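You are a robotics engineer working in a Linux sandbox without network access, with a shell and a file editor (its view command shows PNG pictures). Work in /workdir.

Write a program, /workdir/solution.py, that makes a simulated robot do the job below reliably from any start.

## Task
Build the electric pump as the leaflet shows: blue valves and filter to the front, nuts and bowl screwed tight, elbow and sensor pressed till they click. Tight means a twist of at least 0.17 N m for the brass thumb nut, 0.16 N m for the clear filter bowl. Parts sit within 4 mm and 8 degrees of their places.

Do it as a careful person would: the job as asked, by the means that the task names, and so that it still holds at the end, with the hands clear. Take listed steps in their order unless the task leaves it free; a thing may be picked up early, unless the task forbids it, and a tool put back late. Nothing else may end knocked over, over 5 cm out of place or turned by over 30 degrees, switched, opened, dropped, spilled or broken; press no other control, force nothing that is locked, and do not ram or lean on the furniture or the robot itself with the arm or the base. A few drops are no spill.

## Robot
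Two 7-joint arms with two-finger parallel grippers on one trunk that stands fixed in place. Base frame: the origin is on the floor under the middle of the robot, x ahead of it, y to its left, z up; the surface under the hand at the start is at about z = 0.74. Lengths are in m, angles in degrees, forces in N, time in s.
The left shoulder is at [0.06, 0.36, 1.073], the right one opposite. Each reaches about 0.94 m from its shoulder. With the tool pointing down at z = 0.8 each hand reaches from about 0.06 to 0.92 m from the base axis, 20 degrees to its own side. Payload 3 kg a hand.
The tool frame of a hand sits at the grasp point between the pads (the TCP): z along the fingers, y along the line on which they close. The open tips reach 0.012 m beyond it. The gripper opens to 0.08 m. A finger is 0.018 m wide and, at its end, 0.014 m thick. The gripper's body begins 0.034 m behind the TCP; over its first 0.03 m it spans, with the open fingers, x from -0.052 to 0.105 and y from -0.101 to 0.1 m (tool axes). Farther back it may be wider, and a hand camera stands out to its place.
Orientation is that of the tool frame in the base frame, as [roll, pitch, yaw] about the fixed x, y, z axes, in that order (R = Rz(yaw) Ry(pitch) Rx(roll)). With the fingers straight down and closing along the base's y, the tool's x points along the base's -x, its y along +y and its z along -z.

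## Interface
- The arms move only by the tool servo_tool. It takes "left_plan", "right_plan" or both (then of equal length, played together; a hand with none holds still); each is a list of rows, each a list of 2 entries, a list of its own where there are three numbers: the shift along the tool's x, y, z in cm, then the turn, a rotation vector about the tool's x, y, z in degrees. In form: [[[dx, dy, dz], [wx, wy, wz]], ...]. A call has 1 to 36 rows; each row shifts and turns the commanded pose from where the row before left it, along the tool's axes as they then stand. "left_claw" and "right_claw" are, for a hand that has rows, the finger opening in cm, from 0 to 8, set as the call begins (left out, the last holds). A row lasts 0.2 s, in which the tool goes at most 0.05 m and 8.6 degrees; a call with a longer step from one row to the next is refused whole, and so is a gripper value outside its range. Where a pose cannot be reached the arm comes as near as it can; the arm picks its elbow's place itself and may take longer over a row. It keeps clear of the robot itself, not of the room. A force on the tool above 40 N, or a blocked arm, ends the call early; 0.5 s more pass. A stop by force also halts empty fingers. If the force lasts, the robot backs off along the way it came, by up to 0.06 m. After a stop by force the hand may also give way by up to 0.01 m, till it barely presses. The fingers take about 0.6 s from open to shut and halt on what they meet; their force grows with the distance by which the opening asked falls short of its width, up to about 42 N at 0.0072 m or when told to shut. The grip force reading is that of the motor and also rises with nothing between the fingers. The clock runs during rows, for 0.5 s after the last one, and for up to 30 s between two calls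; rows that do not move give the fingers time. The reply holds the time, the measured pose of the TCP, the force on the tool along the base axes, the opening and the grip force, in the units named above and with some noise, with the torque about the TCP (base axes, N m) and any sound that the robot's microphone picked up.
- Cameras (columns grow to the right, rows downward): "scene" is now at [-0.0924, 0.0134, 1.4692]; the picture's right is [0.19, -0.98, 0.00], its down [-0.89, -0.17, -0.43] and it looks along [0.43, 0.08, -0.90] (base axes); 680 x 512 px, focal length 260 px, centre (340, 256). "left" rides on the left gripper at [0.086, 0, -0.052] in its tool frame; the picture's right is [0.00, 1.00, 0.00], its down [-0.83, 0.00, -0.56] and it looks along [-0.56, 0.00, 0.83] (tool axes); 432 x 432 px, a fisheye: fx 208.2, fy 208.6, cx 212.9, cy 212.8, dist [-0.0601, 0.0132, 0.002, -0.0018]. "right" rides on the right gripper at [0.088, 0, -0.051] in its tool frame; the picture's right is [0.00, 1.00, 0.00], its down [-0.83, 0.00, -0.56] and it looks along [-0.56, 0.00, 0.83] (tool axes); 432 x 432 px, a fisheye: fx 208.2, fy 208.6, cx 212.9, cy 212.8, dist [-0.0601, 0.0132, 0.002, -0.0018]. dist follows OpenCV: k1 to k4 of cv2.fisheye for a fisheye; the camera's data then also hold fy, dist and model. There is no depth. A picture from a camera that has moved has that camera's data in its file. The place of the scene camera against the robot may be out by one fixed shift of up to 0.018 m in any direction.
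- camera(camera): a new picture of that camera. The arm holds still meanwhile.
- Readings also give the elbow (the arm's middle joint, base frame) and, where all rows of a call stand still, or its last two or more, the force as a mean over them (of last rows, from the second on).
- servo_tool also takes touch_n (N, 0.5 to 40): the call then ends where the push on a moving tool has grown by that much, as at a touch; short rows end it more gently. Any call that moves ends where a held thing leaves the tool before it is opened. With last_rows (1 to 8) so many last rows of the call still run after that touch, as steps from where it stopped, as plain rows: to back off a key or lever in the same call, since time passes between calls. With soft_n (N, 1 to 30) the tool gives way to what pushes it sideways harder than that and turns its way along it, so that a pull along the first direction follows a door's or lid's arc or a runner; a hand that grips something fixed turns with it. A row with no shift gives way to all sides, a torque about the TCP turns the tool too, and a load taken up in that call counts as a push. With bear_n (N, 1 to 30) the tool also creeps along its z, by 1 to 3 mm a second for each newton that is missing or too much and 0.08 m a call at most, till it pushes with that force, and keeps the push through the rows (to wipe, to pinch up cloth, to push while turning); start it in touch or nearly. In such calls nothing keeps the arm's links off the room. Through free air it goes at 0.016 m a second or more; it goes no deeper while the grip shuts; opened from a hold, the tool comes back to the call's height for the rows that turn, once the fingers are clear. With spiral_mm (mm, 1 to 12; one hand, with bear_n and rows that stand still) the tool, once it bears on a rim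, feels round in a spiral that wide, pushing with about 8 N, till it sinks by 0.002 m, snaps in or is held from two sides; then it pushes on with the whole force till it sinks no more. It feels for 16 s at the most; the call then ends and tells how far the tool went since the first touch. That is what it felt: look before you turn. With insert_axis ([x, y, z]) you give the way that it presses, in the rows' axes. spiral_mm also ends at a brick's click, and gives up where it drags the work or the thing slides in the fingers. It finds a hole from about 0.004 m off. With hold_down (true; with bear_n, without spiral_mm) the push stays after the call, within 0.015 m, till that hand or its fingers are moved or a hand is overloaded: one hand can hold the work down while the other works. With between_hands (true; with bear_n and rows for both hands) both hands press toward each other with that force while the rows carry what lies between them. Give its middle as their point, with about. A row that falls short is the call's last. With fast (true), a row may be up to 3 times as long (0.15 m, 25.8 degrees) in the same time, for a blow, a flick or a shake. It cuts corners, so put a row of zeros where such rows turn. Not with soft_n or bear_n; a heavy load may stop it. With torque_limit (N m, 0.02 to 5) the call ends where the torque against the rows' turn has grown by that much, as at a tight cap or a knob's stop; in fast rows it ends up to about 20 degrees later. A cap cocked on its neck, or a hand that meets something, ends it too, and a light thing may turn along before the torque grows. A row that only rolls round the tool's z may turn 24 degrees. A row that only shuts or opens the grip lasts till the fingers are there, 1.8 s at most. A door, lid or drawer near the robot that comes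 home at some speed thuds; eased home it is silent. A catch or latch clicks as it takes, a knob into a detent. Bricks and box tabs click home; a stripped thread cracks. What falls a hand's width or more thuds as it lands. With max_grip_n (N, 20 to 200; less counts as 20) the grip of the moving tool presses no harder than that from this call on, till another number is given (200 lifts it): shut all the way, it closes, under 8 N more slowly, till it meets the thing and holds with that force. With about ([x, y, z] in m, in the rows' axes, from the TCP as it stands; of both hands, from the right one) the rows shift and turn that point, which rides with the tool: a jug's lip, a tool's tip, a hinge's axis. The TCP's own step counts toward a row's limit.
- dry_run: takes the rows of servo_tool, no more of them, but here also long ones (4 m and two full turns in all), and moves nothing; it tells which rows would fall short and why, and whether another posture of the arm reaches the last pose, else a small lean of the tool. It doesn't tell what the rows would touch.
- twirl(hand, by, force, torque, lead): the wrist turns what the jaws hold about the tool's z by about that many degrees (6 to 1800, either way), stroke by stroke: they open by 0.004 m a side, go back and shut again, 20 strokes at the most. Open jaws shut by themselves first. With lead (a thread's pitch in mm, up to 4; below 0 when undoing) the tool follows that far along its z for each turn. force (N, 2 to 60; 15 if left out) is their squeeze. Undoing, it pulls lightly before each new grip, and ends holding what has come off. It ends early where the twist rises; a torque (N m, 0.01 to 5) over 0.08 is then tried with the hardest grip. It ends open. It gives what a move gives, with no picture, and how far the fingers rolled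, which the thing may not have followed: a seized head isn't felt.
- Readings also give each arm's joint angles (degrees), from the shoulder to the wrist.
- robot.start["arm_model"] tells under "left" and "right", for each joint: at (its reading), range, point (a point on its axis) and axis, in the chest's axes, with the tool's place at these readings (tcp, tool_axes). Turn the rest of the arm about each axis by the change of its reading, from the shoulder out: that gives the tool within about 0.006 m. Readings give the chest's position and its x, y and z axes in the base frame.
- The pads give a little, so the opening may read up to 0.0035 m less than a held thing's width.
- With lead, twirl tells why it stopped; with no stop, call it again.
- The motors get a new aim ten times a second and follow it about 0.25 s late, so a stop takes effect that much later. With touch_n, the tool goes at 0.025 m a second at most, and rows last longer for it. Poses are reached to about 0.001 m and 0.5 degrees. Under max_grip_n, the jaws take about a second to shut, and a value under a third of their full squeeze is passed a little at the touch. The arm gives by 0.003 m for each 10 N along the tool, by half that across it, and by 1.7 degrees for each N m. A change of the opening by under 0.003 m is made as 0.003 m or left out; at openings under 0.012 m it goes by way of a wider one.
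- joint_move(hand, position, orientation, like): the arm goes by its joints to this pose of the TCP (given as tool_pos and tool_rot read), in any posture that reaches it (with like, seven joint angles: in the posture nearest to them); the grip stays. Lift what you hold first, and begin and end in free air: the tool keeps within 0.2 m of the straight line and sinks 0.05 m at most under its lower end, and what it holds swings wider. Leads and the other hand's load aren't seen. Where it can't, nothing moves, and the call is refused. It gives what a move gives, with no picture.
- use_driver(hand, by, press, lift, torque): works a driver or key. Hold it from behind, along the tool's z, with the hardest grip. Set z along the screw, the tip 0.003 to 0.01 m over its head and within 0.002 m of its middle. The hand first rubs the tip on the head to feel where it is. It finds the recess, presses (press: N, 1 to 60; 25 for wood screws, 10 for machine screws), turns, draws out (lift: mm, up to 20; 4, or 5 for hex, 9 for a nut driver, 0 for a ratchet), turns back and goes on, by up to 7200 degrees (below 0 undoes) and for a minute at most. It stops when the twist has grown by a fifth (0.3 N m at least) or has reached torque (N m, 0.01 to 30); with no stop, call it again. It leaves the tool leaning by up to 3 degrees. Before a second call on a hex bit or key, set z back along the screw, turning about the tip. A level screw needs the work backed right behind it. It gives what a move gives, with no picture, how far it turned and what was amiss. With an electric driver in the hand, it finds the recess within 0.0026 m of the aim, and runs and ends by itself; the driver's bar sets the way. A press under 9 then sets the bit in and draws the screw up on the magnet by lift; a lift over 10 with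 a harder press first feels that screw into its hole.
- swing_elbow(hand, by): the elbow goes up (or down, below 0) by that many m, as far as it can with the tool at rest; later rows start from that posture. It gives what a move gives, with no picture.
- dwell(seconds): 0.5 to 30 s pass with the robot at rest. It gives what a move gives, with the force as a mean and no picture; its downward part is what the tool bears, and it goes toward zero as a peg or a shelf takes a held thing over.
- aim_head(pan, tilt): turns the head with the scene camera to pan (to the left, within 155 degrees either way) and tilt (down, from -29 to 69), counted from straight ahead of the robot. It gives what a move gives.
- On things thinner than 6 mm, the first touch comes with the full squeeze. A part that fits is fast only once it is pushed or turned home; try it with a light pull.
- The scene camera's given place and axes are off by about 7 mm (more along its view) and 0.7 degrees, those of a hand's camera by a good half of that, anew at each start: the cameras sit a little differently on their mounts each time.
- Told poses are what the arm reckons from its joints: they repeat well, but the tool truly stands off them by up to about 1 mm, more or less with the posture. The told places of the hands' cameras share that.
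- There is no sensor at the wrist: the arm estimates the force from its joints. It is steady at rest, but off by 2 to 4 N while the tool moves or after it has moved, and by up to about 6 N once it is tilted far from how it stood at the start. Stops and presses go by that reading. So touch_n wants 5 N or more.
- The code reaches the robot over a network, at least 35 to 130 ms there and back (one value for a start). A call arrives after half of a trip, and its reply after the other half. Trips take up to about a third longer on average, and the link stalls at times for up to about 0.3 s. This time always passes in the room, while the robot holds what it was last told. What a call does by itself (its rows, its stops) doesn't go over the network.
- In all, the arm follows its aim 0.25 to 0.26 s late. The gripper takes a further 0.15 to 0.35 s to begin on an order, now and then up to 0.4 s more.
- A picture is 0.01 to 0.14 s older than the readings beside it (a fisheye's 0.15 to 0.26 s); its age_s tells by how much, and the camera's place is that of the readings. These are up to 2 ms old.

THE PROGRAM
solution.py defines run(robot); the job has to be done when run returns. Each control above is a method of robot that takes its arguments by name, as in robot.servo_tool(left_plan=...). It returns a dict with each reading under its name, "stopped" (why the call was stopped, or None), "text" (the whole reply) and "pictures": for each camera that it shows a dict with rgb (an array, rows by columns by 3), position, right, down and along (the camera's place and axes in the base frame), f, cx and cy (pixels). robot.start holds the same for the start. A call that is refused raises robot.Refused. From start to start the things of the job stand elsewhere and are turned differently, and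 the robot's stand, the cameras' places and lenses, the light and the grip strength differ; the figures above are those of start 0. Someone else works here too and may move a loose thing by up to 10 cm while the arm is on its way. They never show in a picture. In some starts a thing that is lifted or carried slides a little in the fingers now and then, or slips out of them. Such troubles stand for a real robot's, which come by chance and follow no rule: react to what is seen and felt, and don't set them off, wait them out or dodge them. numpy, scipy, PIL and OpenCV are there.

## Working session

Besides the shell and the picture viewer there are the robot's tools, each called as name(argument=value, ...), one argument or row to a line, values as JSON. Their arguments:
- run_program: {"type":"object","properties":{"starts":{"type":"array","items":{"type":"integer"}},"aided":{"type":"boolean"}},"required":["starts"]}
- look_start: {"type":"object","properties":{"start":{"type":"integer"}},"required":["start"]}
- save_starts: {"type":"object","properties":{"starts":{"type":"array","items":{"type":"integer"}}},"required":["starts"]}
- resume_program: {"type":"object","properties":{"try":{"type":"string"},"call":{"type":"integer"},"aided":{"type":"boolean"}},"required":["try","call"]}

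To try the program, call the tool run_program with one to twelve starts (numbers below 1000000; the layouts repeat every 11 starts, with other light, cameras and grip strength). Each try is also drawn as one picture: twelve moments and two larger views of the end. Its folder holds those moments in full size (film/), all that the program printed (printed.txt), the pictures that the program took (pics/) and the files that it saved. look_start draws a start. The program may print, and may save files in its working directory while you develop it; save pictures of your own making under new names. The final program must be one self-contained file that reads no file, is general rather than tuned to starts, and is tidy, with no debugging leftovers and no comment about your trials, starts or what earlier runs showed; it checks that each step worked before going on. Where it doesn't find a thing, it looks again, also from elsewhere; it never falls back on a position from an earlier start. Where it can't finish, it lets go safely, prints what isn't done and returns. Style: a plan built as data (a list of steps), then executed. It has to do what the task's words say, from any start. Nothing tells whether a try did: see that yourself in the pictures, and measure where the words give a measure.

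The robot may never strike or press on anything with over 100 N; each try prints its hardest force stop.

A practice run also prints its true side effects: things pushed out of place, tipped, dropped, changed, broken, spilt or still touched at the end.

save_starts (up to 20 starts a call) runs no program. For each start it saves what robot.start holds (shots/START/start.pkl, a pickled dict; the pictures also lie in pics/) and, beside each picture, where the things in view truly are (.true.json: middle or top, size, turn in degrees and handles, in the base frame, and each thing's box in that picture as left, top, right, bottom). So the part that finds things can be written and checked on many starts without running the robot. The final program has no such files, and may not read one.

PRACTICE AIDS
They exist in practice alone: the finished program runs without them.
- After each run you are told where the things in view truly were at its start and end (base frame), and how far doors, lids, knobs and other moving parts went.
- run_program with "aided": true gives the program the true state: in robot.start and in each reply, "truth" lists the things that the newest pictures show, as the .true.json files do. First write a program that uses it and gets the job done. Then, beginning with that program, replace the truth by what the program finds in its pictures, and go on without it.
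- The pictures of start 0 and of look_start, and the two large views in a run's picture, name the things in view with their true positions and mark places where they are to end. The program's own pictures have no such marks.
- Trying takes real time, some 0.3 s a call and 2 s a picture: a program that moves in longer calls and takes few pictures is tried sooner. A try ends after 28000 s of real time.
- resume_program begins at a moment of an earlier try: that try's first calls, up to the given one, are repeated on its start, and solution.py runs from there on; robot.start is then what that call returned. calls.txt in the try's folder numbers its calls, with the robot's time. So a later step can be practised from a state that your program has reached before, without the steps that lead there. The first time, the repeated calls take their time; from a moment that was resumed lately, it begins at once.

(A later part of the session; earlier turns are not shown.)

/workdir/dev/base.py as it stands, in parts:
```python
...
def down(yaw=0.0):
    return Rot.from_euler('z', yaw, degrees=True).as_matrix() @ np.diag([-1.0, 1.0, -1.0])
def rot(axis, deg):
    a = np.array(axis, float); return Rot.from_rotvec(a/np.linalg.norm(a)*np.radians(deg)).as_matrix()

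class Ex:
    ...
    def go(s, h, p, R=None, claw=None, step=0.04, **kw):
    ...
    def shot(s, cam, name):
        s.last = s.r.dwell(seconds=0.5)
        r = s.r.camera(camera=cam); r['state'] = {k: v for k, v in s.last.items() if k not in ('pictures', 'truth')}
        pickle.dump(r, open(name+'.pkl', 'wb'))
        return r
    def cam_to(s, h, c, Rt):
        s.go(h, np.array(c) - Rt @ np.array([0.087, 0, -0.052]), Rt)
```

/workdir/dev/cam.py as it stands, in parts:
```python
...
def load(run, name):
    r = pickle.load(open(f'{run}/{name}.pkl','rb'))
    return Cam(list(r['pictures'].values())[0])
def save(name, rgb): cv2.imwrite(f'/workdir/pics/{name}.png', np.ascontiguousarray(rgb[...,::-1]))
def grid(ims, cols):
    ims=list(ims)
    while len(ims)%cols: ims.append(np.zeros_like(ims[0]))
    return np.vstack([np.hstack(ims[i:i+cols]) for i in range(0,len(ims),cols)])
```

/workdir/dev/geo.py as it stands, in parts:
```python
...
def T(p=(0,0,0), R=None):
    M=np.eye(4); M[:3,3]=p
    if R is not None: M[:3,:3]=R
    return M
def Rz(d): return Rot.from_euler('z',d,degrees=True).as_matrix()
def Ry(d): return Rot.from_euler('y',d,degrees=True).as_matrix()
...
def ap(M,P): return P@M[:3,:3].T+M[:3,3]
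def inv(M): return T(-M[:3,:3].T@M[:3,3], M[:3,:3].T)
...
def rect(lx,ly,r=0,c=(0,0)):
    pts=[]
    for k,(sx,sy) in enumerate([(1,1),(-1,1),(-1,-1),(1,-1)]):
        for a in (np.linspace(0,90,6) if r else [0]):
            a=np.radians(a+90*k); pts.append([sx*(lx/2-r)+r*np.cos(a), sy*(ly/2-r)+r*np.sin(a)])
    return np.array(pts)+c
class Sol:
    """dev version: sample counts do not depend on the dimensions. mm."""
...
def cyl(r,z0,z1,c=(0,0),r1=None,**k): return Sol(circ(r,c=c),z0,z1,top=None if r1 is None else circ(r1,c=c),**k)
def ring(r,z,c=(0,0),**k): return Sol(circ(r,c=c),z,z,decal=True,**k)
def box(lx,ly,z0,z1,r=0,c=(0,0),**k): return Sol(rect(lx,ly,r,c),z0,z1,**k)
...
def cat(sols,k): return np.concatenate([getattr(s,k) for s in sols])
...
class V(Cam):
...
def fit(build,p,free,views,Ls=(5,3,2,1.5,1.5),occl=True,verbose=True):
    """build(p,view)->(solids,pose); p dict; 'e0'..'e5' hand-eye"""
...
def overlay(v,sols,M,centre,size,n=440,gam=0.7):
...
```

View /workdir/pics/b.png

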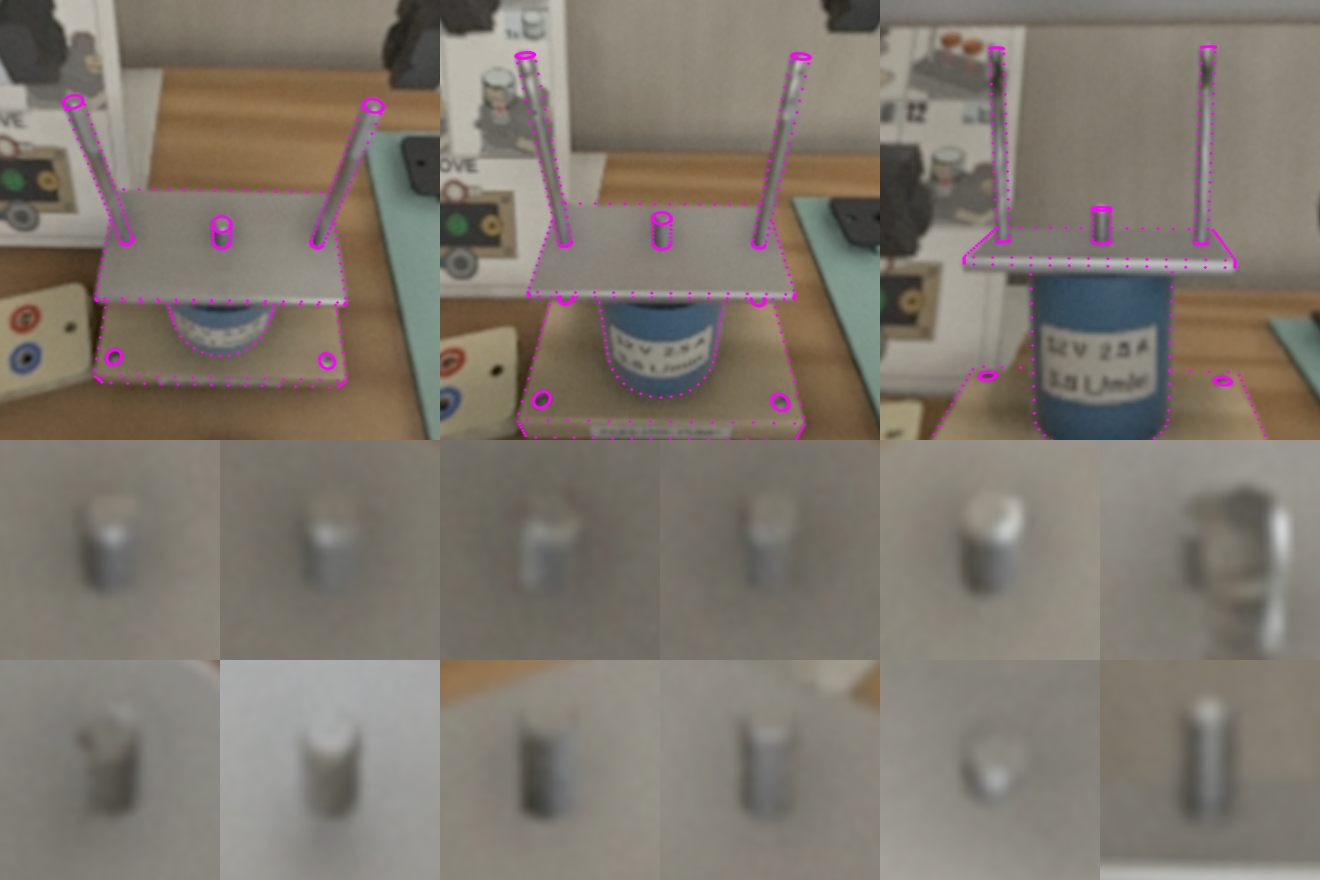

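```bash
cd /workdir; cat dev/base.py > solution.py; cat >> solution.py <<'EOF'

def run(robot):
    e = Ex(robot)
    def orbit(h, name, P, specs, d=0.10):
        for k, (yaw, tilt, el) in enumerate(specs):
            R = rot([0,0,1], yaw) @ rot([0,1,0], -tilt) @ down(0)
            v = rot([0,0,1], yaw) @ np.array([-np.cos(np.radians(el)), 0, np.sin(np.radians(el))])
            e.cam_to(h, np.array(P) + v*d, R); e.shot(h, '%s%d' % (name, k))
    e.go('left', [0.45, 0.5, 1.05], down(0))
    e.go('right', [0.45, -0.1, 0.95], down(0))
    S = [(0,0,88),(-40,0,65),(0,25,45),(40,30,50),(-30,0,85)]
    S2 = [(0,0,88),(-20,0,65),(0,35,35),(-25,35,35),(-20,0,85)]
    orbit('right', 'hub', (0.445,0.089,0.748), [(0,0,88),(30,0,75),(80,0,70),(60,30,42),(0,0,100)], 0.095)
    orbit('right', 'pis', (0.415,-0.006,0.748), [(0,0,88),(0,30,40),(20,45,28),(-40,0,70)], 0.095)
    orbit('right', 'lie', (0.461,-0.029,0.755), [(0,0,88),(0,30,40),(-47,20,55),(43,20,55),(-90,0,75)], 0.09)
    orbit('right', 'val', (0.479,-0.1,0.758), [(0,0,88),(0,30,40),(20,45,28),(-40,0,70)], 0.09)
    e.go('right', [0.5, -0.12, 0.88], down(0))
    orbit('right', 'nut', (0.539,-0.125,0.755), [(0,0,88),(-20,30,45),(0,45,30),(-40,0,75)], 0.115)
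    orbit('right', 'elb', (0.539,-0.2,0.775), [(0,0,88),(-20,30,40),(0,45,25),(70,20,50),(40,0,75)], 0.105)
    e.go('right', [0.55, -0.17, 0.88], down(0))
    orbit('right', 'sen', (0.604,-0.19,0.765), [(0,0,88),(-40,30,45),(-60,10,60),(60,20,50)], 0.115)
    e.go('right', [0.6, -0.12, 0.88], down(0))
    orbit('right', 'fil', (0.71,-0.14,0.77), [(0,0,85),(-10,30,45),(-10,45,30),(-40,0,70)], 0.115)
    orbit('right', 'dia', (0.709,-0.03,0.76), [(0,0,85),(10,25,50),(30,0,75)], 0.12)
    e.go('right', [0.7, -0.08, 0.88], down(0))
    orbit('right', 'bea', (0.796,-0.093,0.745), [(0,10,80),(-20,15,65),(10,15,65)], 0.125)
    e.go('right', [0.6, -0.12, 0.95], down(0))
    e.go('right', [0.45, -0.3, 1.05], down(0))
    e.go('left', [0.5, 0.5, 0.92], down(0))
    orbit('left', 'hea', (0.533,0.528,0.76), [(0,0,88),(-45,0,70),(-90,0,70),(-70,30,40),(0,25,50),(60,30,42),(90,0,70)], 0.125)
    e.go('left', [0.45, 0.4, 0.92], down(0))
    orbit('left', 'hou', (0.46,0.29,0.76), [(0,0,88),(-30,0,70),(0,20,55)], 0.125)
    e.go('left', [0.45, 0.4, 0.92], down(0))
    orbit('left', 'pla', (0.59,0.37,0.76), [(0,0,88),(-15,0,70),(0,20,55)], 0.125)
EOF
```

```text
(no output)
```

run_program(
  starts=[6],
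  aided=true,
)

```text
start 6: the program ran to its end; ended at 196 s after 173 calls; force stops 6, the hardest at 67 N; side effects: none; picture: runs/006_start6/film.png
truly, at the start (base frame, m): brass drive hub middle [0.445, 0.089, 0.748], turned -145.0 degrees; steel bearing middle [0.796, -0.093, 0.745], turned -13.0 degrees; grey drive housing middle [0.486, 0.277, 0.75], turned -107.0 degrees; black diaphragm middle [0.709, -0.03, 0.758], turned -90.0 degrees; orange piston middle [0.415, -0.006, 0.747], turned -176.0 degrees; orange piston middle [0.587, -0.303, 0.747], turned -161.0 degrees; cream valve plate middle [0.606, 0.344, 0.749], turned -89.0 degrees; blue inlet valve middle [0.479, 0.01, 0.758], turned -90.0 degrees; blue inlet valve middle [0.479, -0.1, 0.758], turned -90.0 degrees; red outlet valve middle [0.461, -0.029, 0.755], turned 43.0 degrees; red outlet valve middle [0.479, -0.155, 0.758], turned -90.0 degrees; black pump head middle [0.533, 0.528, 0.756], turned 15.0 degrees; gauze filter middle [0.711, -0.117, 0.766], turned -25.0 degrees; brass thumb nut middle [0.539, -0.125, 0.755], turned -90.0 degrees; brass thumb nut middle [0.604, -0.125, 0.755], turned -90.0 degrees; clear filter bowl middle [0.709, -0.19, 0.766], turned -90.0 degrees
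truly, at the end (base frame, m): brass drive hub middle [0.445, 0.089, 0.748], turned -145.0 degrees; steel bearing middle [0.796, -0.093, 0.745], turned -13.0 degrees; grey drive housing middle [0.486, 0.277, 0.75], turned -107.0 degrees; black diaphragm middle [0.709, -0.03, 0.758], turned -90.0 degrees; orange piston middle [0.415, -0.006, 0.747], turned -176.0 degrees; orange piston middle [0.587, -0.303, 0.747], turned -161.0 degrees; cream valve plate middle [0.606, 0.344, 0.749], turned -89.0 degrees; blue inlet valve middle [0.479, 0.01, 0.758], turned -90.0 degrees; blue inlet valve middle [0.479, -0.1, 0.758], turned -90.0 degrees; red outlet valve middle [0.461, -0.029, 0.755], turned 43.0 degrees; red outlet valve middle [0.479, -0.155, 0.758], turned -90.0 degrees; black pump head middle [0.533, 0.528, 0.756], turned 15.0 degrees; gauze filter middle [0.711, -0.117, 0.766], turned -25.0 degrees; brass thumb nut middle [0.539, -0.125, 0.755], turned -90.0 degrees; brass thumb nut middle [0.604, -0.125, 0.755], turned -90.0 degrees; clear filter bowl middle [0.709, -0.19, 0.766], turned -90.0 degrees
STOP stopped in row 4 (right hand): the force on the tool passed its limit at 66 N (the readings are from after the stop); the commanded pose is now the measured one
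right at [0.5307 0.0852 0.791 ] err [ 31.6 -35.    3.2] 20.15 [28.3, 41.2, 15.2, 104.9, -14.5, 34.0, 41.7]
STOP stopped in row 4 (right hand): the force on the tool passed its limit at 56 N (the readings are from after the stop); the commanded pose is now the measured one
right at [0.5316 0.0783 0.7906] err [ 77.1 -64.4   5.3] 59.81 [24.5, 41.4, 18.4, 105.8, -15.0, 33.7, 30.5]
STOP stopped in row 9 (right hand): the force on the tool passed its limit at 40 N (the readings are from after the stop); the commanded pose is now the measured one
right at [0.5445 0.093  0.7946] err [-4.  4.  5.] 3.57 [35.0, 41.9, 8.6, 101.4, -10.4, 35.3, 46.9]
STOP stopped in row 5 (right hand): the force on the tool passed its limit at 40 N (the readings are from after the stop); the commanded pose is now the measured one
right at [ 0.8031 -0.0871  0.8526] err [-65.9   5.9  20.6] 3.95 [53.1, 78.7, -67.4, 58.8, 67.6, 71.1, -1.0]
STOP stopped in row 3 (right hand): the force on the tool passed its limit at 48 N (the readings are from after the stop); the commanded pose is now the measured one
right at [ 0.8064 -0.0832  0.8478] err [-31.6  25.1  17.2] 16.19 [56.2, 79.2, -67.7, 63.0, 68.8, 64.7, 2.5]
STOP stopped in row 2 (right hand): the force on the tool passed its limit at 67 N (the readings are from after the stop); the commanded pose is now the measured one
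right at [ 0.8117 -0.0853  0.8453] err [-28.3  -0.1  14.7] 10.11 [58.0, 78.4, -66.2, 67.5, 71.6, 57.8, -4.7]
left at [0.5348 0.5552 0.832 ] err [  1.8 -17.    6.5] 19.24 [-12.8, 36.0, -3.2, 103.7, 163.0, -33.0, -104.7]
left at [0.4988 0.4938 0.8659] err [ 48.8  93.8 -54.1] 46.62 [-19.6, 25.2, 8.6, 115.9, 163.0, -32.8, -132.4]
left at [0.507  0.4481 0.857 ] err [-35.6 158.1  24.1] 36.39 [-15.1, 26.4, 9.4, 115.6, 163.9, -32.6, -138.2]
left at [0.5011 0.3484 0.8373] err [ 2.8 80.5 11.8] 29.36 [-8.9, 29.0, 15.6, 116.4, 162.6, -32.9, -161.9]
left at [0.4614 0.3643 0.8941] err [ 11.4 -35.7 -25.9] 6.81 [-24.6, 16.2, 28.6, 127.1, 164.8, -32.6, -165.3]
left at [0.4726 0.3653 0.8887] err [-200.    -4.7   55.8] 6.71 [-23.9, 18.4, 28.0, 125.0, 163.4, -32.9, -164.2]
left at [0.4828 0.3647 0.8835] err [-149.9    6.2   58. ] 15.84 [-23.1, 20.4, 27.7, 123.0, 162.0, -33.2, -163.6]
```

```bash
cd /workdir/dev; cat > look6.py <<'EOF'
from geo import *
run='../runs/006_start6'
def row(name,ks,c,size,n=270): return [overlay(V(run,f'{name}{k}'),[],None,c,size,n) for k in ks]
ims=row('hub',(0,1,2,3,4),(445,89,748),50)+row('pis',(0,1,2,3),(415,-6,748),45)+row('val',(2,),(479,-100,758),40)+row('lie',(0,1,2,3,4),(461,-29,755),40)+row('val',(1,),(479,-100,758),40)+row('nut',(0,1,2,3),(539,-125,755),45)
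save('b',grid(ims,5))
ims=row('elb',(0,1,2,3,4),(539,-198,772),70)+row('sen',(0,1,2,3),(604,-190,765),50)+row('bea',(0,),(796,-93,745),60)+row('fil',(0,1,2,3),(711,-117,766),60)+row('dia',(1,),(709,-30,758),130)+row('fil',(0,1,2,3),(709,-190,766),70)+row('dia',(0,),(709,-30,758),130)
save('c',grid(ims,5))
EOF
python3 look6.py
```

```text
(no output)
```

View /workdir/pics/b.png

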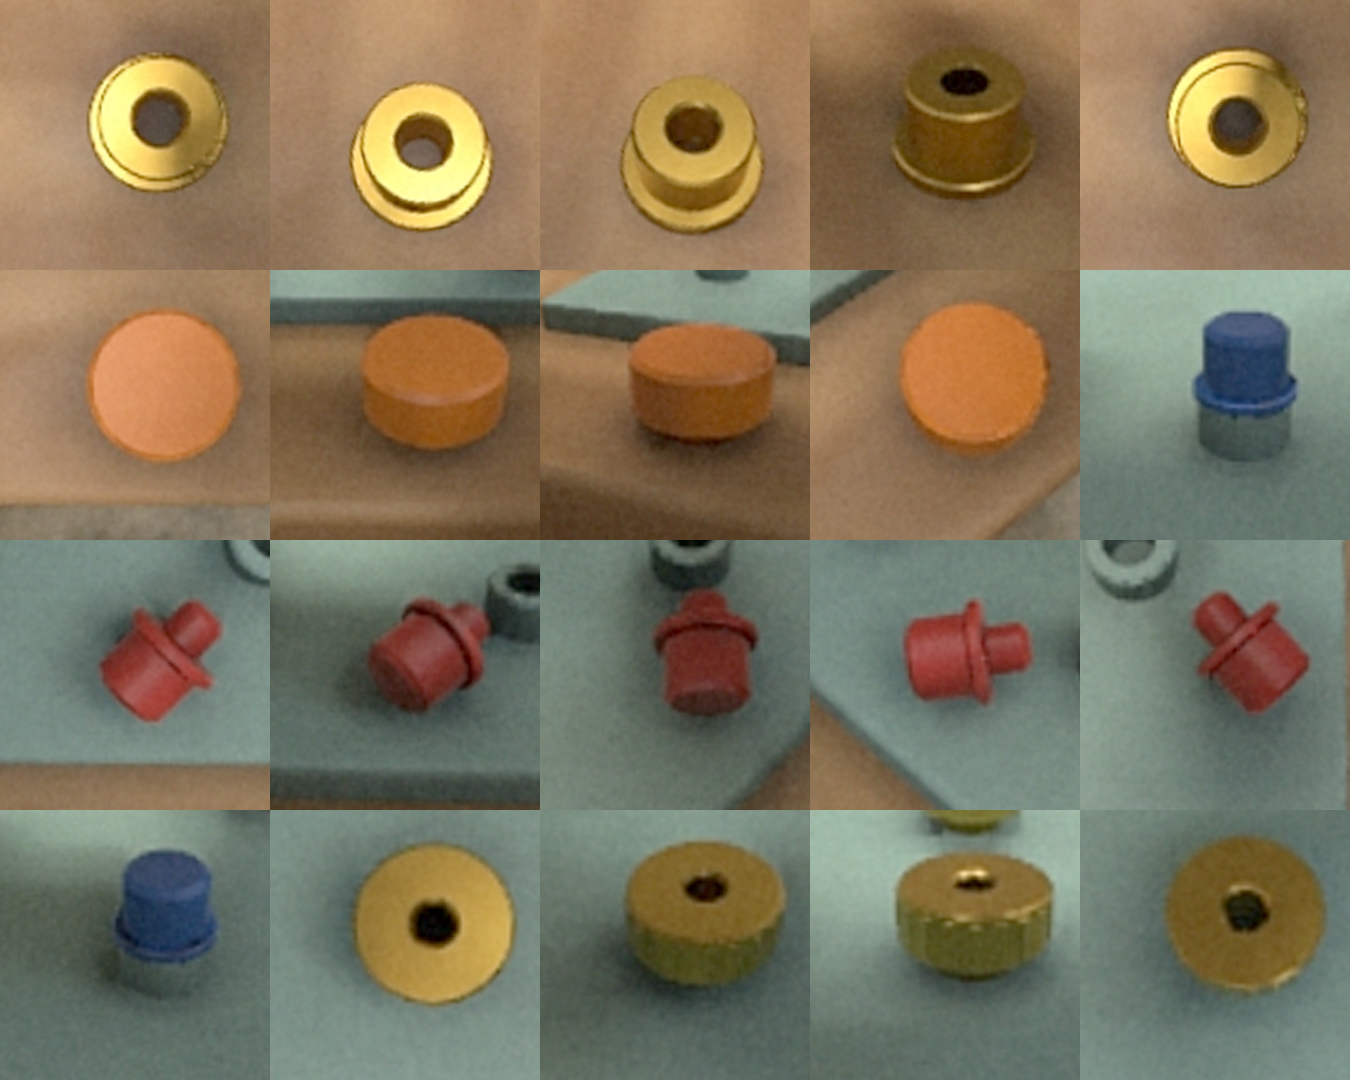

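View /workdir/pics/c.png

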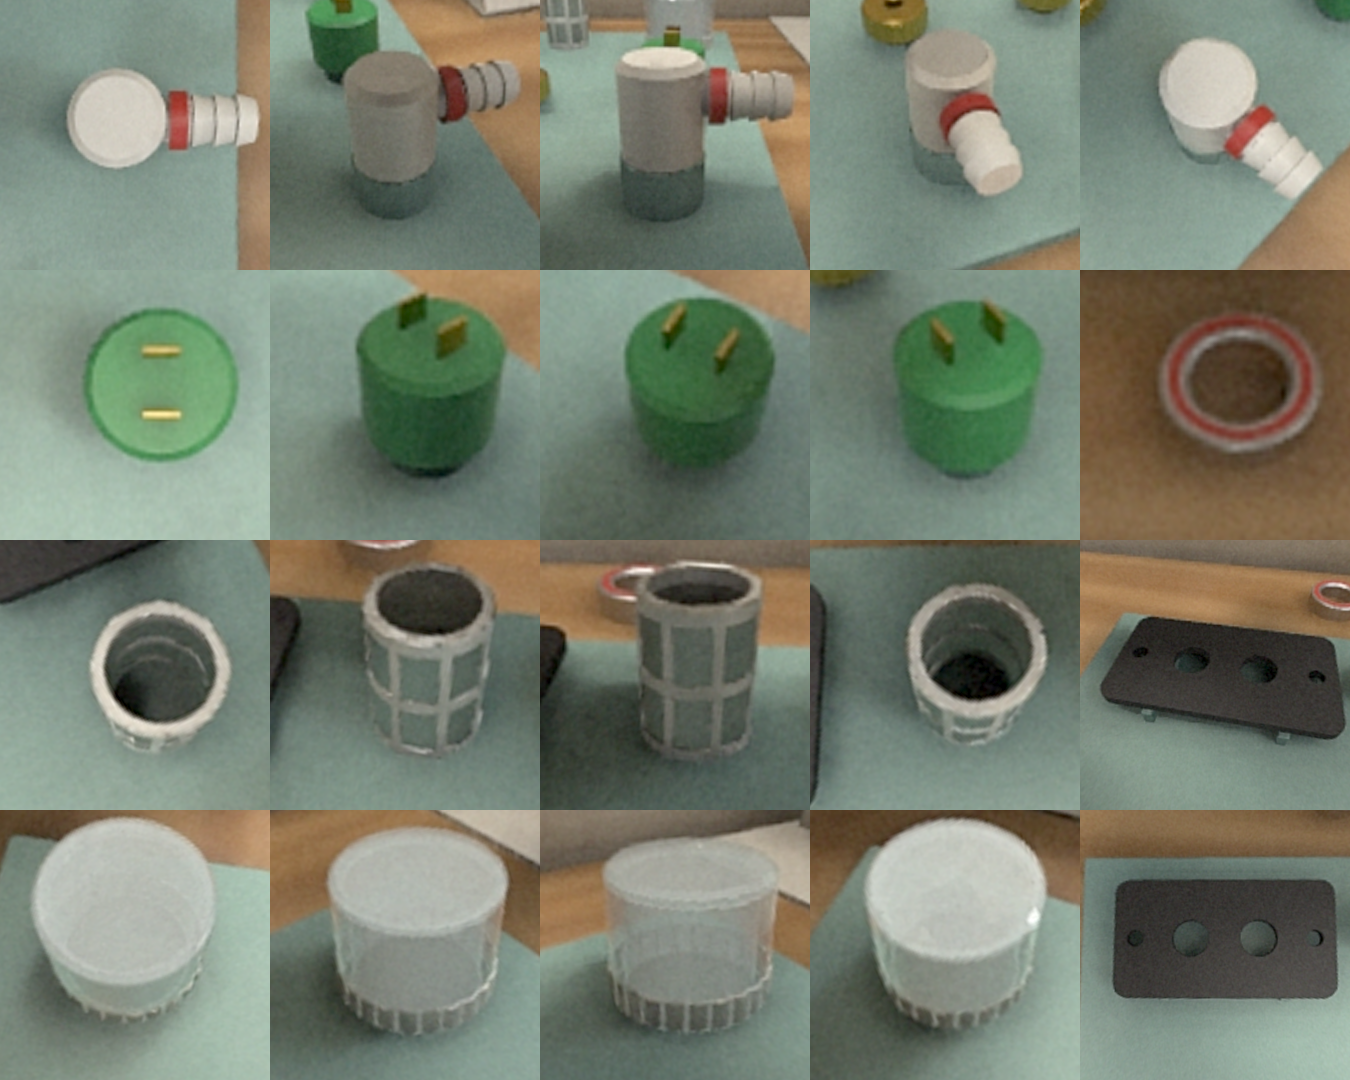

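```bash
cd /workdir/dev; cat > m_parts.py <<'EOF'
from geo import *
run='../runs/006_start6'
E=['e%d'%i for i in range(6)]
X=T(R=Ry(90))
def models(p):
    g=lambda k:p[k]
    return dict(
 hub=([cyl(g('h_r0'),0,g('h_z0')),cyl(g('h_r1'),g('h_z0'),g('h_z1')),ring(g('h_r2'),g('h_z1'))],T((g('hx'),g('hy'),g('zt')))),
 pis=([cyl(6,0,g('p_z0')),cyl(g('p_r'),g('p_z0'),g('p_z1'))],T((g('px'),g('py'),g('zt')))),
 val=([cyl(g('c_r'),0,g('v_z0')),cyl(g('v_r0'),g('v_z0'),g('v_z1')),cyl(g('v_r1'),g('v_z1'),g('v_z2'))],T((g('vx'),g('vy'),g('zm')))),
 lie=([cyl(g('v_rs'),g('v_zs'),g('v_z0')),cyl(g('v_r0'),g('v_z0'),g('v_z1')),cyl(g('v_r1'),g('v_z1'),g('v_z2'))],T((g('lx'),g('ly'),g('lz')),Rz(g('lyaw'))@Ry(g('lt')))@T((0,0,-10))),
 nut=([cyl(g('n_r0'),0,g('n_z0')),cyl(g('n_r1'),g('n_z0'),g('n_z1')),ring(g('n_r2'),g('n_z1'))],T((g('nx'),g('ny'),g('zm')))),
 elb=([cyl(g('e_rc'),0,g('e_z0')),cyl(g('e_r'),g('e_z0'),g('e_z1')),cyl(g('e_rr'),g('e_x0'),g('e_x1'),M=T((0,0,g('e_zs')))@X),cyl(g('e_rs'),g('e_x1'),g('e_x2'),M=T((0,0,g('e_zs')))@X)],T((g('ex'),g('ey'),g('zm')),Rz(g('eyaw')))),
 sen=([cyl(g('s_rc'),0,g('s_z0')),cyl(g('s_r'),g('s_z0'),g('s_z1'))]+[Sol(rect(5,.8,0,(0,s*g('s_y'))),g('s_z1'),g('s_z2'),skip='b') for s in(1,-1)],T((g('sx'),g('sy'),g('zm')),Rz(-90))),
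 fil=([cyl(g('f_r'),0,g('f_z')),ring(g('f_ri'),g('f_z'))],T((g('fx'),g('fy'),g('zm')))),
 bow=([cyl(g('b_r0'),0,g('b_z0')),cyl(g('b_r'),g('b_z0'),g('b_z'))],T((g('bx'),g('by'),g('zm')))),
 dia=([box(g('d_x'),g('d_y'),g('d_z0'),g('d_z1'),6)]+[ring(g('d_r'),g('d_z1'),(s*g('d_s'),0)) for s in (1,-1)]+[ring(g('d_r2'),g('d_z1'),(s*g('d_s2'),0)) for s in (1,-1)],T((g('dx'),g('dy'),g('zm')),Rz(g('dyaw')))),
 bea=([cyl(g('g_r'),0,11),ring(g('g_r1'),11),ring(g('g_r2'),11),ring(g('g_r3'),11)],T((g('gx'),g('gy'),g('zt')))))
p=dict(zt=740,zm=748,h_r0=13.5,h_z0=3,h_r1=10.5,h_z1=17,h_r2=4.5,hx=445,hy=89,p_z0=5,p_r=12,p_z1=15,px=415,py=-6,
 c_r=7,v_z0=8,v_r0=8,v_z1=10,v_r1=6.3,v_z2=19,vx=479,vy=-100,v_rs=3.6,v_zs=2,lx=461,ly=-29,lz=755,lyaw=133,lt=101,
 n_r0=7,n_z0=4,n_r1=12.5,n_z1=15,n_r2=3.4,nx=539,ny=-125,e_rc=11,e_z0=14,e_r=11.5,e_z1=41,e_rr=7,e_x0=13,e_x1=17,e_rs=6,e_x2=34,e_zs=33,ex=539,ey=-190,eyaw=-90,
 s_rc=8,s_z0=9,s_r=13,s_z1=28,s_y=5,s_z2=35,sx=604,sy=-190,f_r=12.5,f_z=36,f_ri=10,fx=711,fy=-117,b_r0=21.5,b_z0=8,b_r=21,b_z=36,bx=709,by=-190,
 d_x=104,d_y=56,d_z0=8,d_z1=13,d_r=8,d_s=15,d_r2=3.7,d_s2=42,dx=709,dy=-30,dyaw=-90,g_r=17.5,g_r1=15.5,g_r2=13,g_r3=11,gx=796,gy=-93)
sets=dict(hub=('hub',5),pis=('pis',4),val=('val',4),lie=('lie',5),nut=('nut',4),elb=('elb',4),sen=('sen',4),fil=('fil',4),bow=('fil',4),dia=('dia',3),bea=('bea',3))
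views=[]
for k,(n,m) in sets.items():
    for i in range(m): v=V(run,f'{n}{i}'); v.part=k; views.append(v)
import functools
def build(p,vs):
    m=models(p); return [m[v.part] for v in vs]
sub=[v for v in views if v.part in('hub','pis','nut','sen','dia','fil')]
p['e0']=-4
p=fit(build,p,E,sub,Ls=(10,8,6,4,3))
pos=[k for k in p if '_' not in k and k not in ('zt','zm')]
p=fit(build,p,pos,views,Ls=(4,3,3))
p=fit(build,p,[k for k in p if k not in('zt',)],views,Ls=(4,3,2,2,1.5))
pickle.dump(p,open('parts6.pk','wb'))
m=models(p); ims=[]
for k,i,s in [('hub',3,45),('pis',2,45),('val',2,40),('lie',0,35),('nut',2,45),('elb',2,70),('sen',1,55),('fil',2,60),('bow',2,70),('dia',1,130)]:
    v=[v for v in views if v.part==k][i]; ims.append(overlay(v,*m[k],ap(m[k][1],cat(m[k][0],'P')).mean(0),s,270))
save('b',grid(ims,5))
EOF
time python3 m_parts.py | tail -1 | sed 's/([0-9.]*)//g'
```

```text
zm=748.75 h_r0=13.11 h_z0=2.15 h_r1=10.20 h_z1=17.79 h_r2=4.31 hx=444.38 hy=89.06 p_z0=5.54 p_r=12.34 p_z1=14.81 px=415.11 py=-5.62 c_r=6.80 v_z0=9.56 v_r0=8.24 v_z1=9.49 v_r1=6.30 v_z2=18.57 vx=478.74 vy=-99.13 v_rs=3.77 v_zs=2.67 lx=461.46 ly=-28.92 lz=753.65 lyaw=132.19 lt=109.54 n_r0=6.15 n_z0=3.78 n_r1=11.71 n_z1=14.30 n_r2=3.19 nx=538.07 ny=-125.14 e_rc=11.78 e_z0=14.29 e_r=11.71 e_z1=41.07 e_rr=7.19 e_x0=12.16 e_x1=17.00 e_rs=5.84 e_x2=33.60 e_zs=31.92 ex=539.51 ey=-190.31 eyaw=-93.89 s_rc=8.13 s_z0=7.16 s_r=12.26 s_z1=28.24 s_y=4.36 s_z2=36.40 sx=602.82 sy=-188.73 f_r=12.44 f_z=36.07 f_ri=9.32 fx=710.45 fy=-116.40 b_r0=21.29 b_z0=6.56 b_r=20.60 b_z=35.86 bx=707.05 by=-190.02 d_x=103.30 d_y=55.83 d_z0=6.96 d_z1=12.12 d_r=7.86 d_s=15.36 d_r2=3.52 d_s2=42.26 dx=708.87 dy=-28.34 dyaw=-89.56 g_r=15.28 g_r1=14.29 g_r2=12.79 g_r3=12.49 gx=795.14 gy=-93.87 e0=-5.90 e1=1.38 e2=1.13 e3=2.16 e4=2.05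 e5=0.87 | med 0.58 n 2730
real	0m38.947s
user	0m39.546s
sys	0m0.316s
```

View /workdir/pics/b.png

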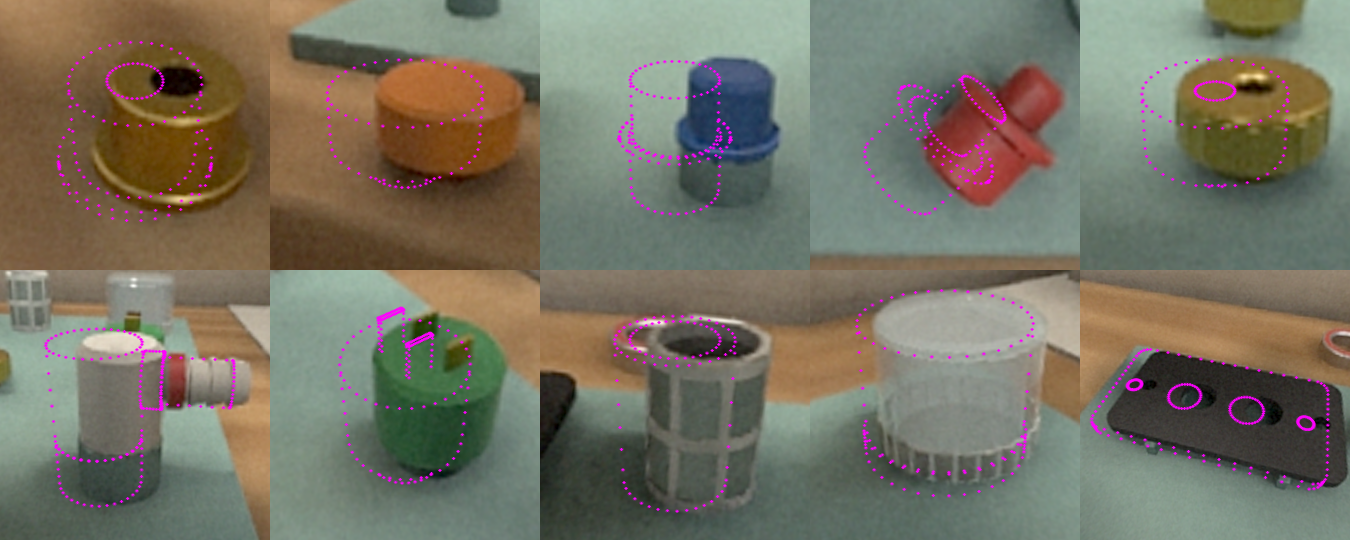

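```bash
cd /workdir/dev; sed -i "s/p\['e0'\]=-4/p['e0']=4.5/; s/p=fit(build,p,E,sub,Ls=(10,8,6,4,3))/p=fit(build,p,E[:3],sub,Ls=(8,6,4,3));p=fit(build,p,E,sub,Ls=(4,3,3))/" m_parts.py; python3 m_parts.py | tail -1 | sed 's/([0-9.]*)//g'
```

```text
zm=748.73 h_r0=13.09 h_z0=2.63 h_r1=10.32 h_z1=16.20 h_r2=4.47 hx=444.47 hy=88.75 p_z0=5.26 p_r=11.85 p_z1=14.17 px=414.72 py=-6.86 c_r=6.93 v_z0=7.90 v_r0=7.48 v_z1=9.90 v_r1=6.15 v_z2=18.01 vx=478.73 vy=-100.72 v_rs=3.36 v_zs=1.71 lx=460.60 ly=-29.68 lz=755.87 lyaw=135.34 lt=99.45 n_r0=7.33 n_z0=5.29 n_r1=12.49 n_z1=14.14 n_r2=3.18 nx=538.48 ny=-125.76 e_rc=11.51 e_z0=15.20 e_r=11.09 e_z1=38.85 e_rr=6.98 e_x0=12.08 e_x1=15.83 e_rs=5.37 e_x2=31.77 e_zs=30.85 ex=538.89 ey=-190.62 eyaw=-90.15 s_rc=9.32 s_z0=7.99 s_r=12.90 s_z1=26.12 s_y=5.09 s_z2=32.86 sx=603.85 sy=-190.46 f_r=13.04 f_z=35.59 f_ri=10.41 fx=710.88 fy=-117.58 b_r0=21.09 b_z0=8.25 b_r=21.65 b_z=34.54 bx=708.63 by=-190.58 d_x=103.12 d_y=55.37 d_z0=8.66 d_z1=13.04 d_r=8.46 d_s=15.89 d_r2=3.67 d_s2=41.79 dx=708.30 dy=-30.71 dyaw=-89.89 g_r=17.55 g_r1=15.43 g_r2=13.29 g_r3=11.03 gx=795.28 gy=-94.39 e0=3.10 e1=-2.86 e2=-1.29 e3=0.12 e4=0.40 e5=0.10 | med 0.34 n 5777
```

View /workdir/pics/b.png

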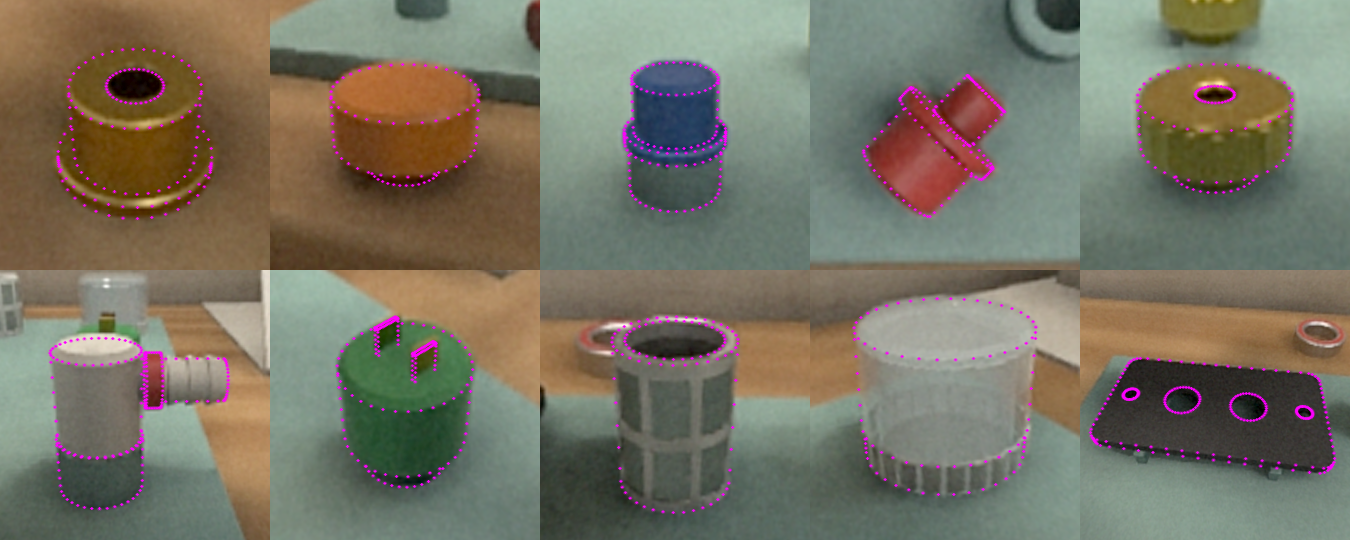

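```bash
cd /workdir/dev; cat > m_big.py <<'EOF'
from geo import *
run='../runs/006_start6'
E=['e%d'%i for i in range(6)]
def models(p):
    g=lambda k:p[k]
    holes=lambda z,r:[ring(r,z,(s*42,0)) for s in (1,-1)]
    BX=T((0,g('a_fy'),g('a_bz')),Ry(-90))
    return dict(
 hea=([box(g('a_x'),g('a_y'),0,g('a_z'),6)]+holes(g('a_z'),g('a_h'))+[cyl(g('a_sr'),g('a_z'),g('a_sz')),ring(g('a_si'),g('a_sz')),
      cyl(g('a_er'),0,g('a_ez'),(0,g('a_ey'))),ring(g('a_ei'),g('a_ez'),(0,g('a_ey'))),
      cyl(g('a_fr'),0,g('a_fz'),(0,g('a_fy'))),cyl(g('a_nr'),g('a_fz'),g('a_nz'),(0,g('a_fy'))),ring(g('a_ni'),g('a_nz'),(0,g('a_fy'))),
      cyl(g('a_br'),g('a_b0'),g('a_b1'),M=BX),cyl(g('a_br2'),g('a_b1'),g('a_b2'),M=BX)],T((g('ax'),g('ay'),740),Rz(g('ayaw')))),
 hou=([box(g('o_x'),g('o_y'),0,g('o_z'),6),ring(g('o_r'),g('o_z'))]+holes(g('o_z'),g('o_h')),T((g('ox'),g('oy'),740),Rz(g('oyaw')))),
 pla=([box(g('q_x'),g('q_y'),0,g('q_z'),6)]+holes(g('q_z'),g('q_h'))+[ring(g(r),g('q_z'),(a*g('q_a'),b*g('q_b'))) for a in(1,-1) for b in (1,-1) for r in ('q_r0','q_r1')],T((g('qx'),g('qy'),740),Rz(g('qyaw')))))
p=dict(a_x=104,a_y=56,a_z=20,a_h=3.7,a_sr=9,a_sz=27,a_si=5.5,a_er=12,a_ez=32,a_ey=41,a_ei=8,a_fr=21,a_fz=22,a_fy=-47,a_nr=18,a_nz=32,a_ni=14,a_bz=10,a_br=7,a_b0=21,a_b1=26,a_br2=5,a_b2=42,
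 ax=531.5,ay=534,ayaw=15,o_x=104,o_y=56,o_z=20,o_r=19,o_h=3.7,ox=486,oy=277,oyaw=-107,q_x=104,q_y=56,q_z=18,q_h=3.7,q_a=16,q_b=11,q_r0=4,q_r1=8.5,qx=606,qy=344,qyaw=-89)
views=[]
for k,m in dict(hea=7,hou=3,pla=3).items():
    for i in range(m): v=V(run,f'{k}{i}'); v.part=k; views.append(v)
def build(p,vs):
    m=models(p); return [m[v.part] for v in vs]
import sys
p=fit(build,p,E[:3],views[7:],Ls=(10,8,6,4,3))
p=fit(build,p,['ax','ay','a_z'],views[:7],Ls=(10,8,6,4,3))
p=fit(build,p,E+[k for k in p if '_' not in k and k not in E],views,Ls=(4,3,3))
p=fit(build,p,list(p),views,Ls=(5,4,4,3,2,2,1.5))
pickle.dump(p,open('big6.pk','wb'))
m=models(p); ims=[]
for k,i,s in [('hea',0,150),('hea',3,150),('hea',4,150),('hea',5,150),('hou',1,130),('pla',0,130)]:
    v=[v for v in views if v.part==k][i]; ims.append(overlay(v,*m[k],m[k][1][:3,3]+(0,0,15),s,440,0.5))
save('b',grid(ims,3))
EOF
time python3 m_big.py | tail -1 | sed 's/([0-9.]*)//g'
```

```text
a_x=103.26 a_y=55.36 a_z=19.77 a_h=3.26 a_sr=10.86 a_sz=26.80 a_si=6.30 a_er=14.08 a_ez=27.20 a_ey=40.97 a_ei=8.14 a_fr=21.28 a_fz=22.88 a_fy=-48.01 a_nr=17.13 a_nz=31.13 a_ni=13.21 a_bz=9.93 a_br=7.13 a_b0=21.67 a_b1=26.04 a_br2=5.10 a_b2=41.50 ax=531.68 ay=534.70 ayaw=15.09 o_x=103.92 o_y=55.85 o_z=19.58 o_r=19.65 o_h=3.00 ox=486.46 oy=277.41 oyaw=-107.34 q_x=104.57 q_y=56.20 q_z=17.72 q_h=2.98 q_a=16.03 q_b=12.02 q_r0=3.23 q_r1=8.93 qx=606.92 qy=344.24 qyaw=-88.49 e0=2.22 e1=-0.35 e2=6.03 e3=-0.28 e4=0.26 e5=-0.64 | med 0.37 n 5637
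real	0m17.586s
user	0m18.244s
sys	0m0.227s
```

View /workdir/pics/b.png

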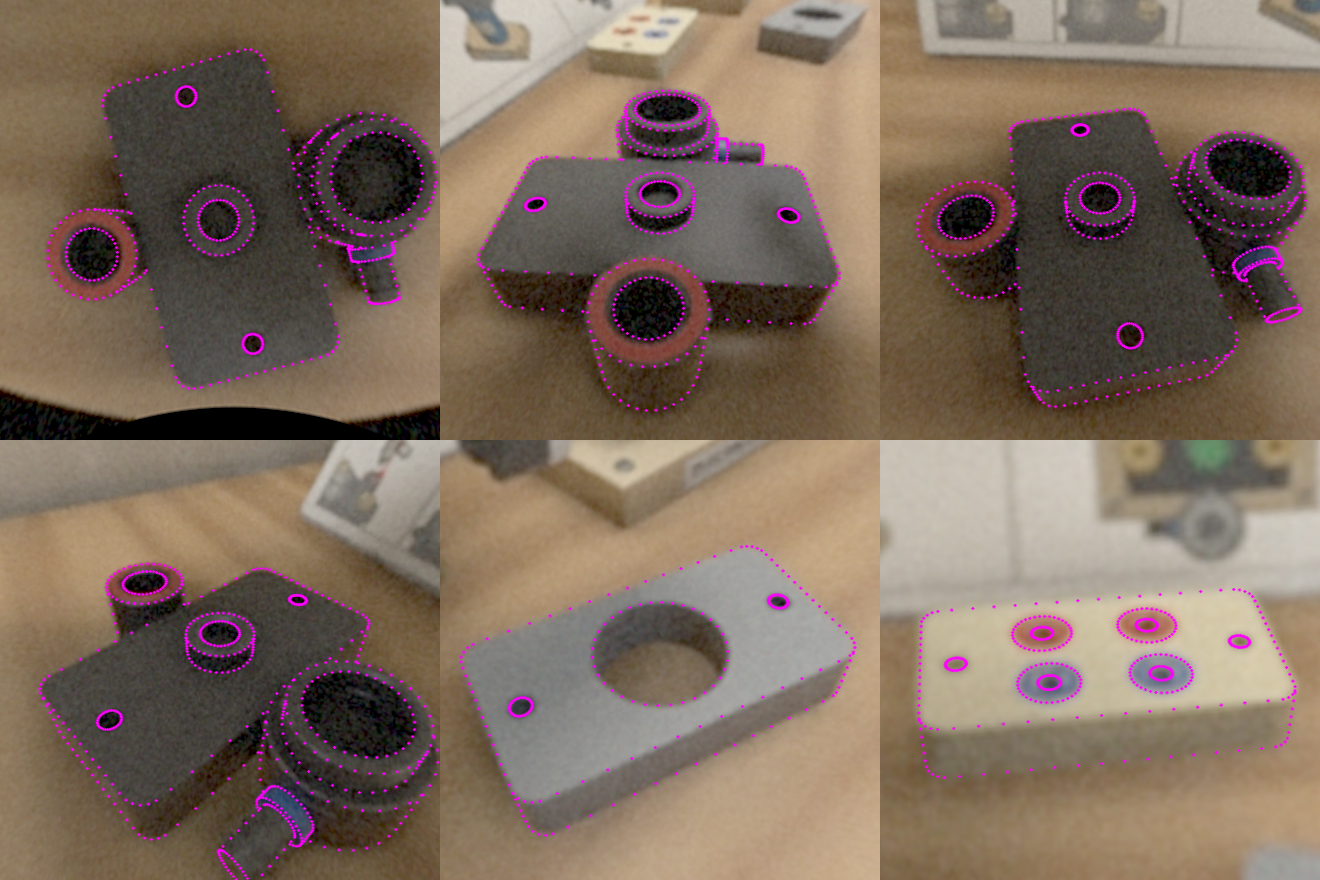

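```bash
cd /workdir/dev; cat > m_fing.py <<'EOF'
from geo import *
E=['e%d'%i for i in range(6)]
def sols(p,w):
    out=[]
    for s in (1,-1):
        out.append(box(2*p['a'],p['y1']-p['y0'],p['z0'],p['z1'],c=(p['x0'],p['yc']+s*(w/2+(p['y1']+p['y0'])/2))))
        out.append(box(2*p['a'],p['y2']-p['y1'],p['z0'],p['z1'],c=(p['x0'],p['yc']+s*(w/2+(p['y1']+p['y2'])/2)),skip='b'))
    return out
def build(p,vs): return [(sols(p,v.w),v.tool) for v in vs]
ims=[]
for run,names,pk in [('005_start4',['FL8','FL6','FL4','FL2','FL0','O00','O03','O06'],'base4.pk'),('006_start6',['hub0','pis0','val1','nut0','dia0','elb0'],'parts6.pk'),('006_start6',['hea0','hea1','hea2','hea3','hou0'],'big6.pk')]:
    views=[V('../runs/'+run,n) for n in names]; q=pickle.load(open(pk,'rb'))
    p=dict(a=8.7,x0=0,yc=0,y0=1,y1=9.5,y2=14.5,z0=-5.5,z1=12); p.update({k:q[k] for k in E})
    p=fit(build,p,['x0','yc'],views,Ls=(5,4,3),occl=False,verbose=False)
    p=fit(build,p,['a','x0','yc','y0','y1','y2','z0','z1'],views,Ls=(3,3,2,2,1.5),occl=False)
    print([round(v.w,1) for v in views], views[0].mount[:3,3].round(1), (inv(views[0].tool)@T(views[0].c,views[0].R))[:3,3].round(1))
    for v in (views[0],views[3]):
        for s in (1,-1):
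            v2=V('../runs/'+run,v.name); v2.c=ap(inv(v.tool),v.c); v2.R=v.tool[:3,:3].T@v.R
            F=np.diag([-1,1,-1.]); v2.c=F@v2.c; v2.R=F@v2.R
            ims.append(overlay(v2,sols(p,v.w),T(R=F),(0,s*(v.w/2+9),3),48,330,0.55))
save('b',grid(ims,4))
EOF
python3 m_fing.py
```

```text
a=8.41(0.03) x0=0.16(0.10) yc=-0.75(0.02) y0=-0.24(0.04) y1=8.02(0.04) y2=14.32(0.07) z0=-6.21(0.06) z1=8.61(0.08) | med 0.33 n 1616
[79.9, 59.8, 40.1, 20.1, 0.0, 79.9, 79.9, 79.9] [ 86.4  -0.4 -52.3] [ 85.2  -1.4 -56. ]
a=11.34(0.29) x0=-26.43(2.97) yc=-1.57(0.10) y0=11.30(1.32) y1=23.71(1.63) y2=30.51(1.81) z0=7.78(1.53) z1=27.22(2.02) | med 0.42 n 1355
[80.0, 80.0, 80.0, 80.0, 80.0, 80.0] [ 86.6  -0.8 -52.5] [ 89.7   2.3 -52. ]
a=11.96(0.30) x0=-30.78(2.85) yc=-0.40(0.08) y0=15.53(1.39) y1=27.42(1.69) y2=34.49(1.87) z0=10.47(1.44) z1=33.07(2.00) | med 0.43 n 1008
[80.0, 80.0, 80.0, 80.0, 80.0] [ 86.4   0.2 -52.3] [ 83.3   2.4 -47.1]
```

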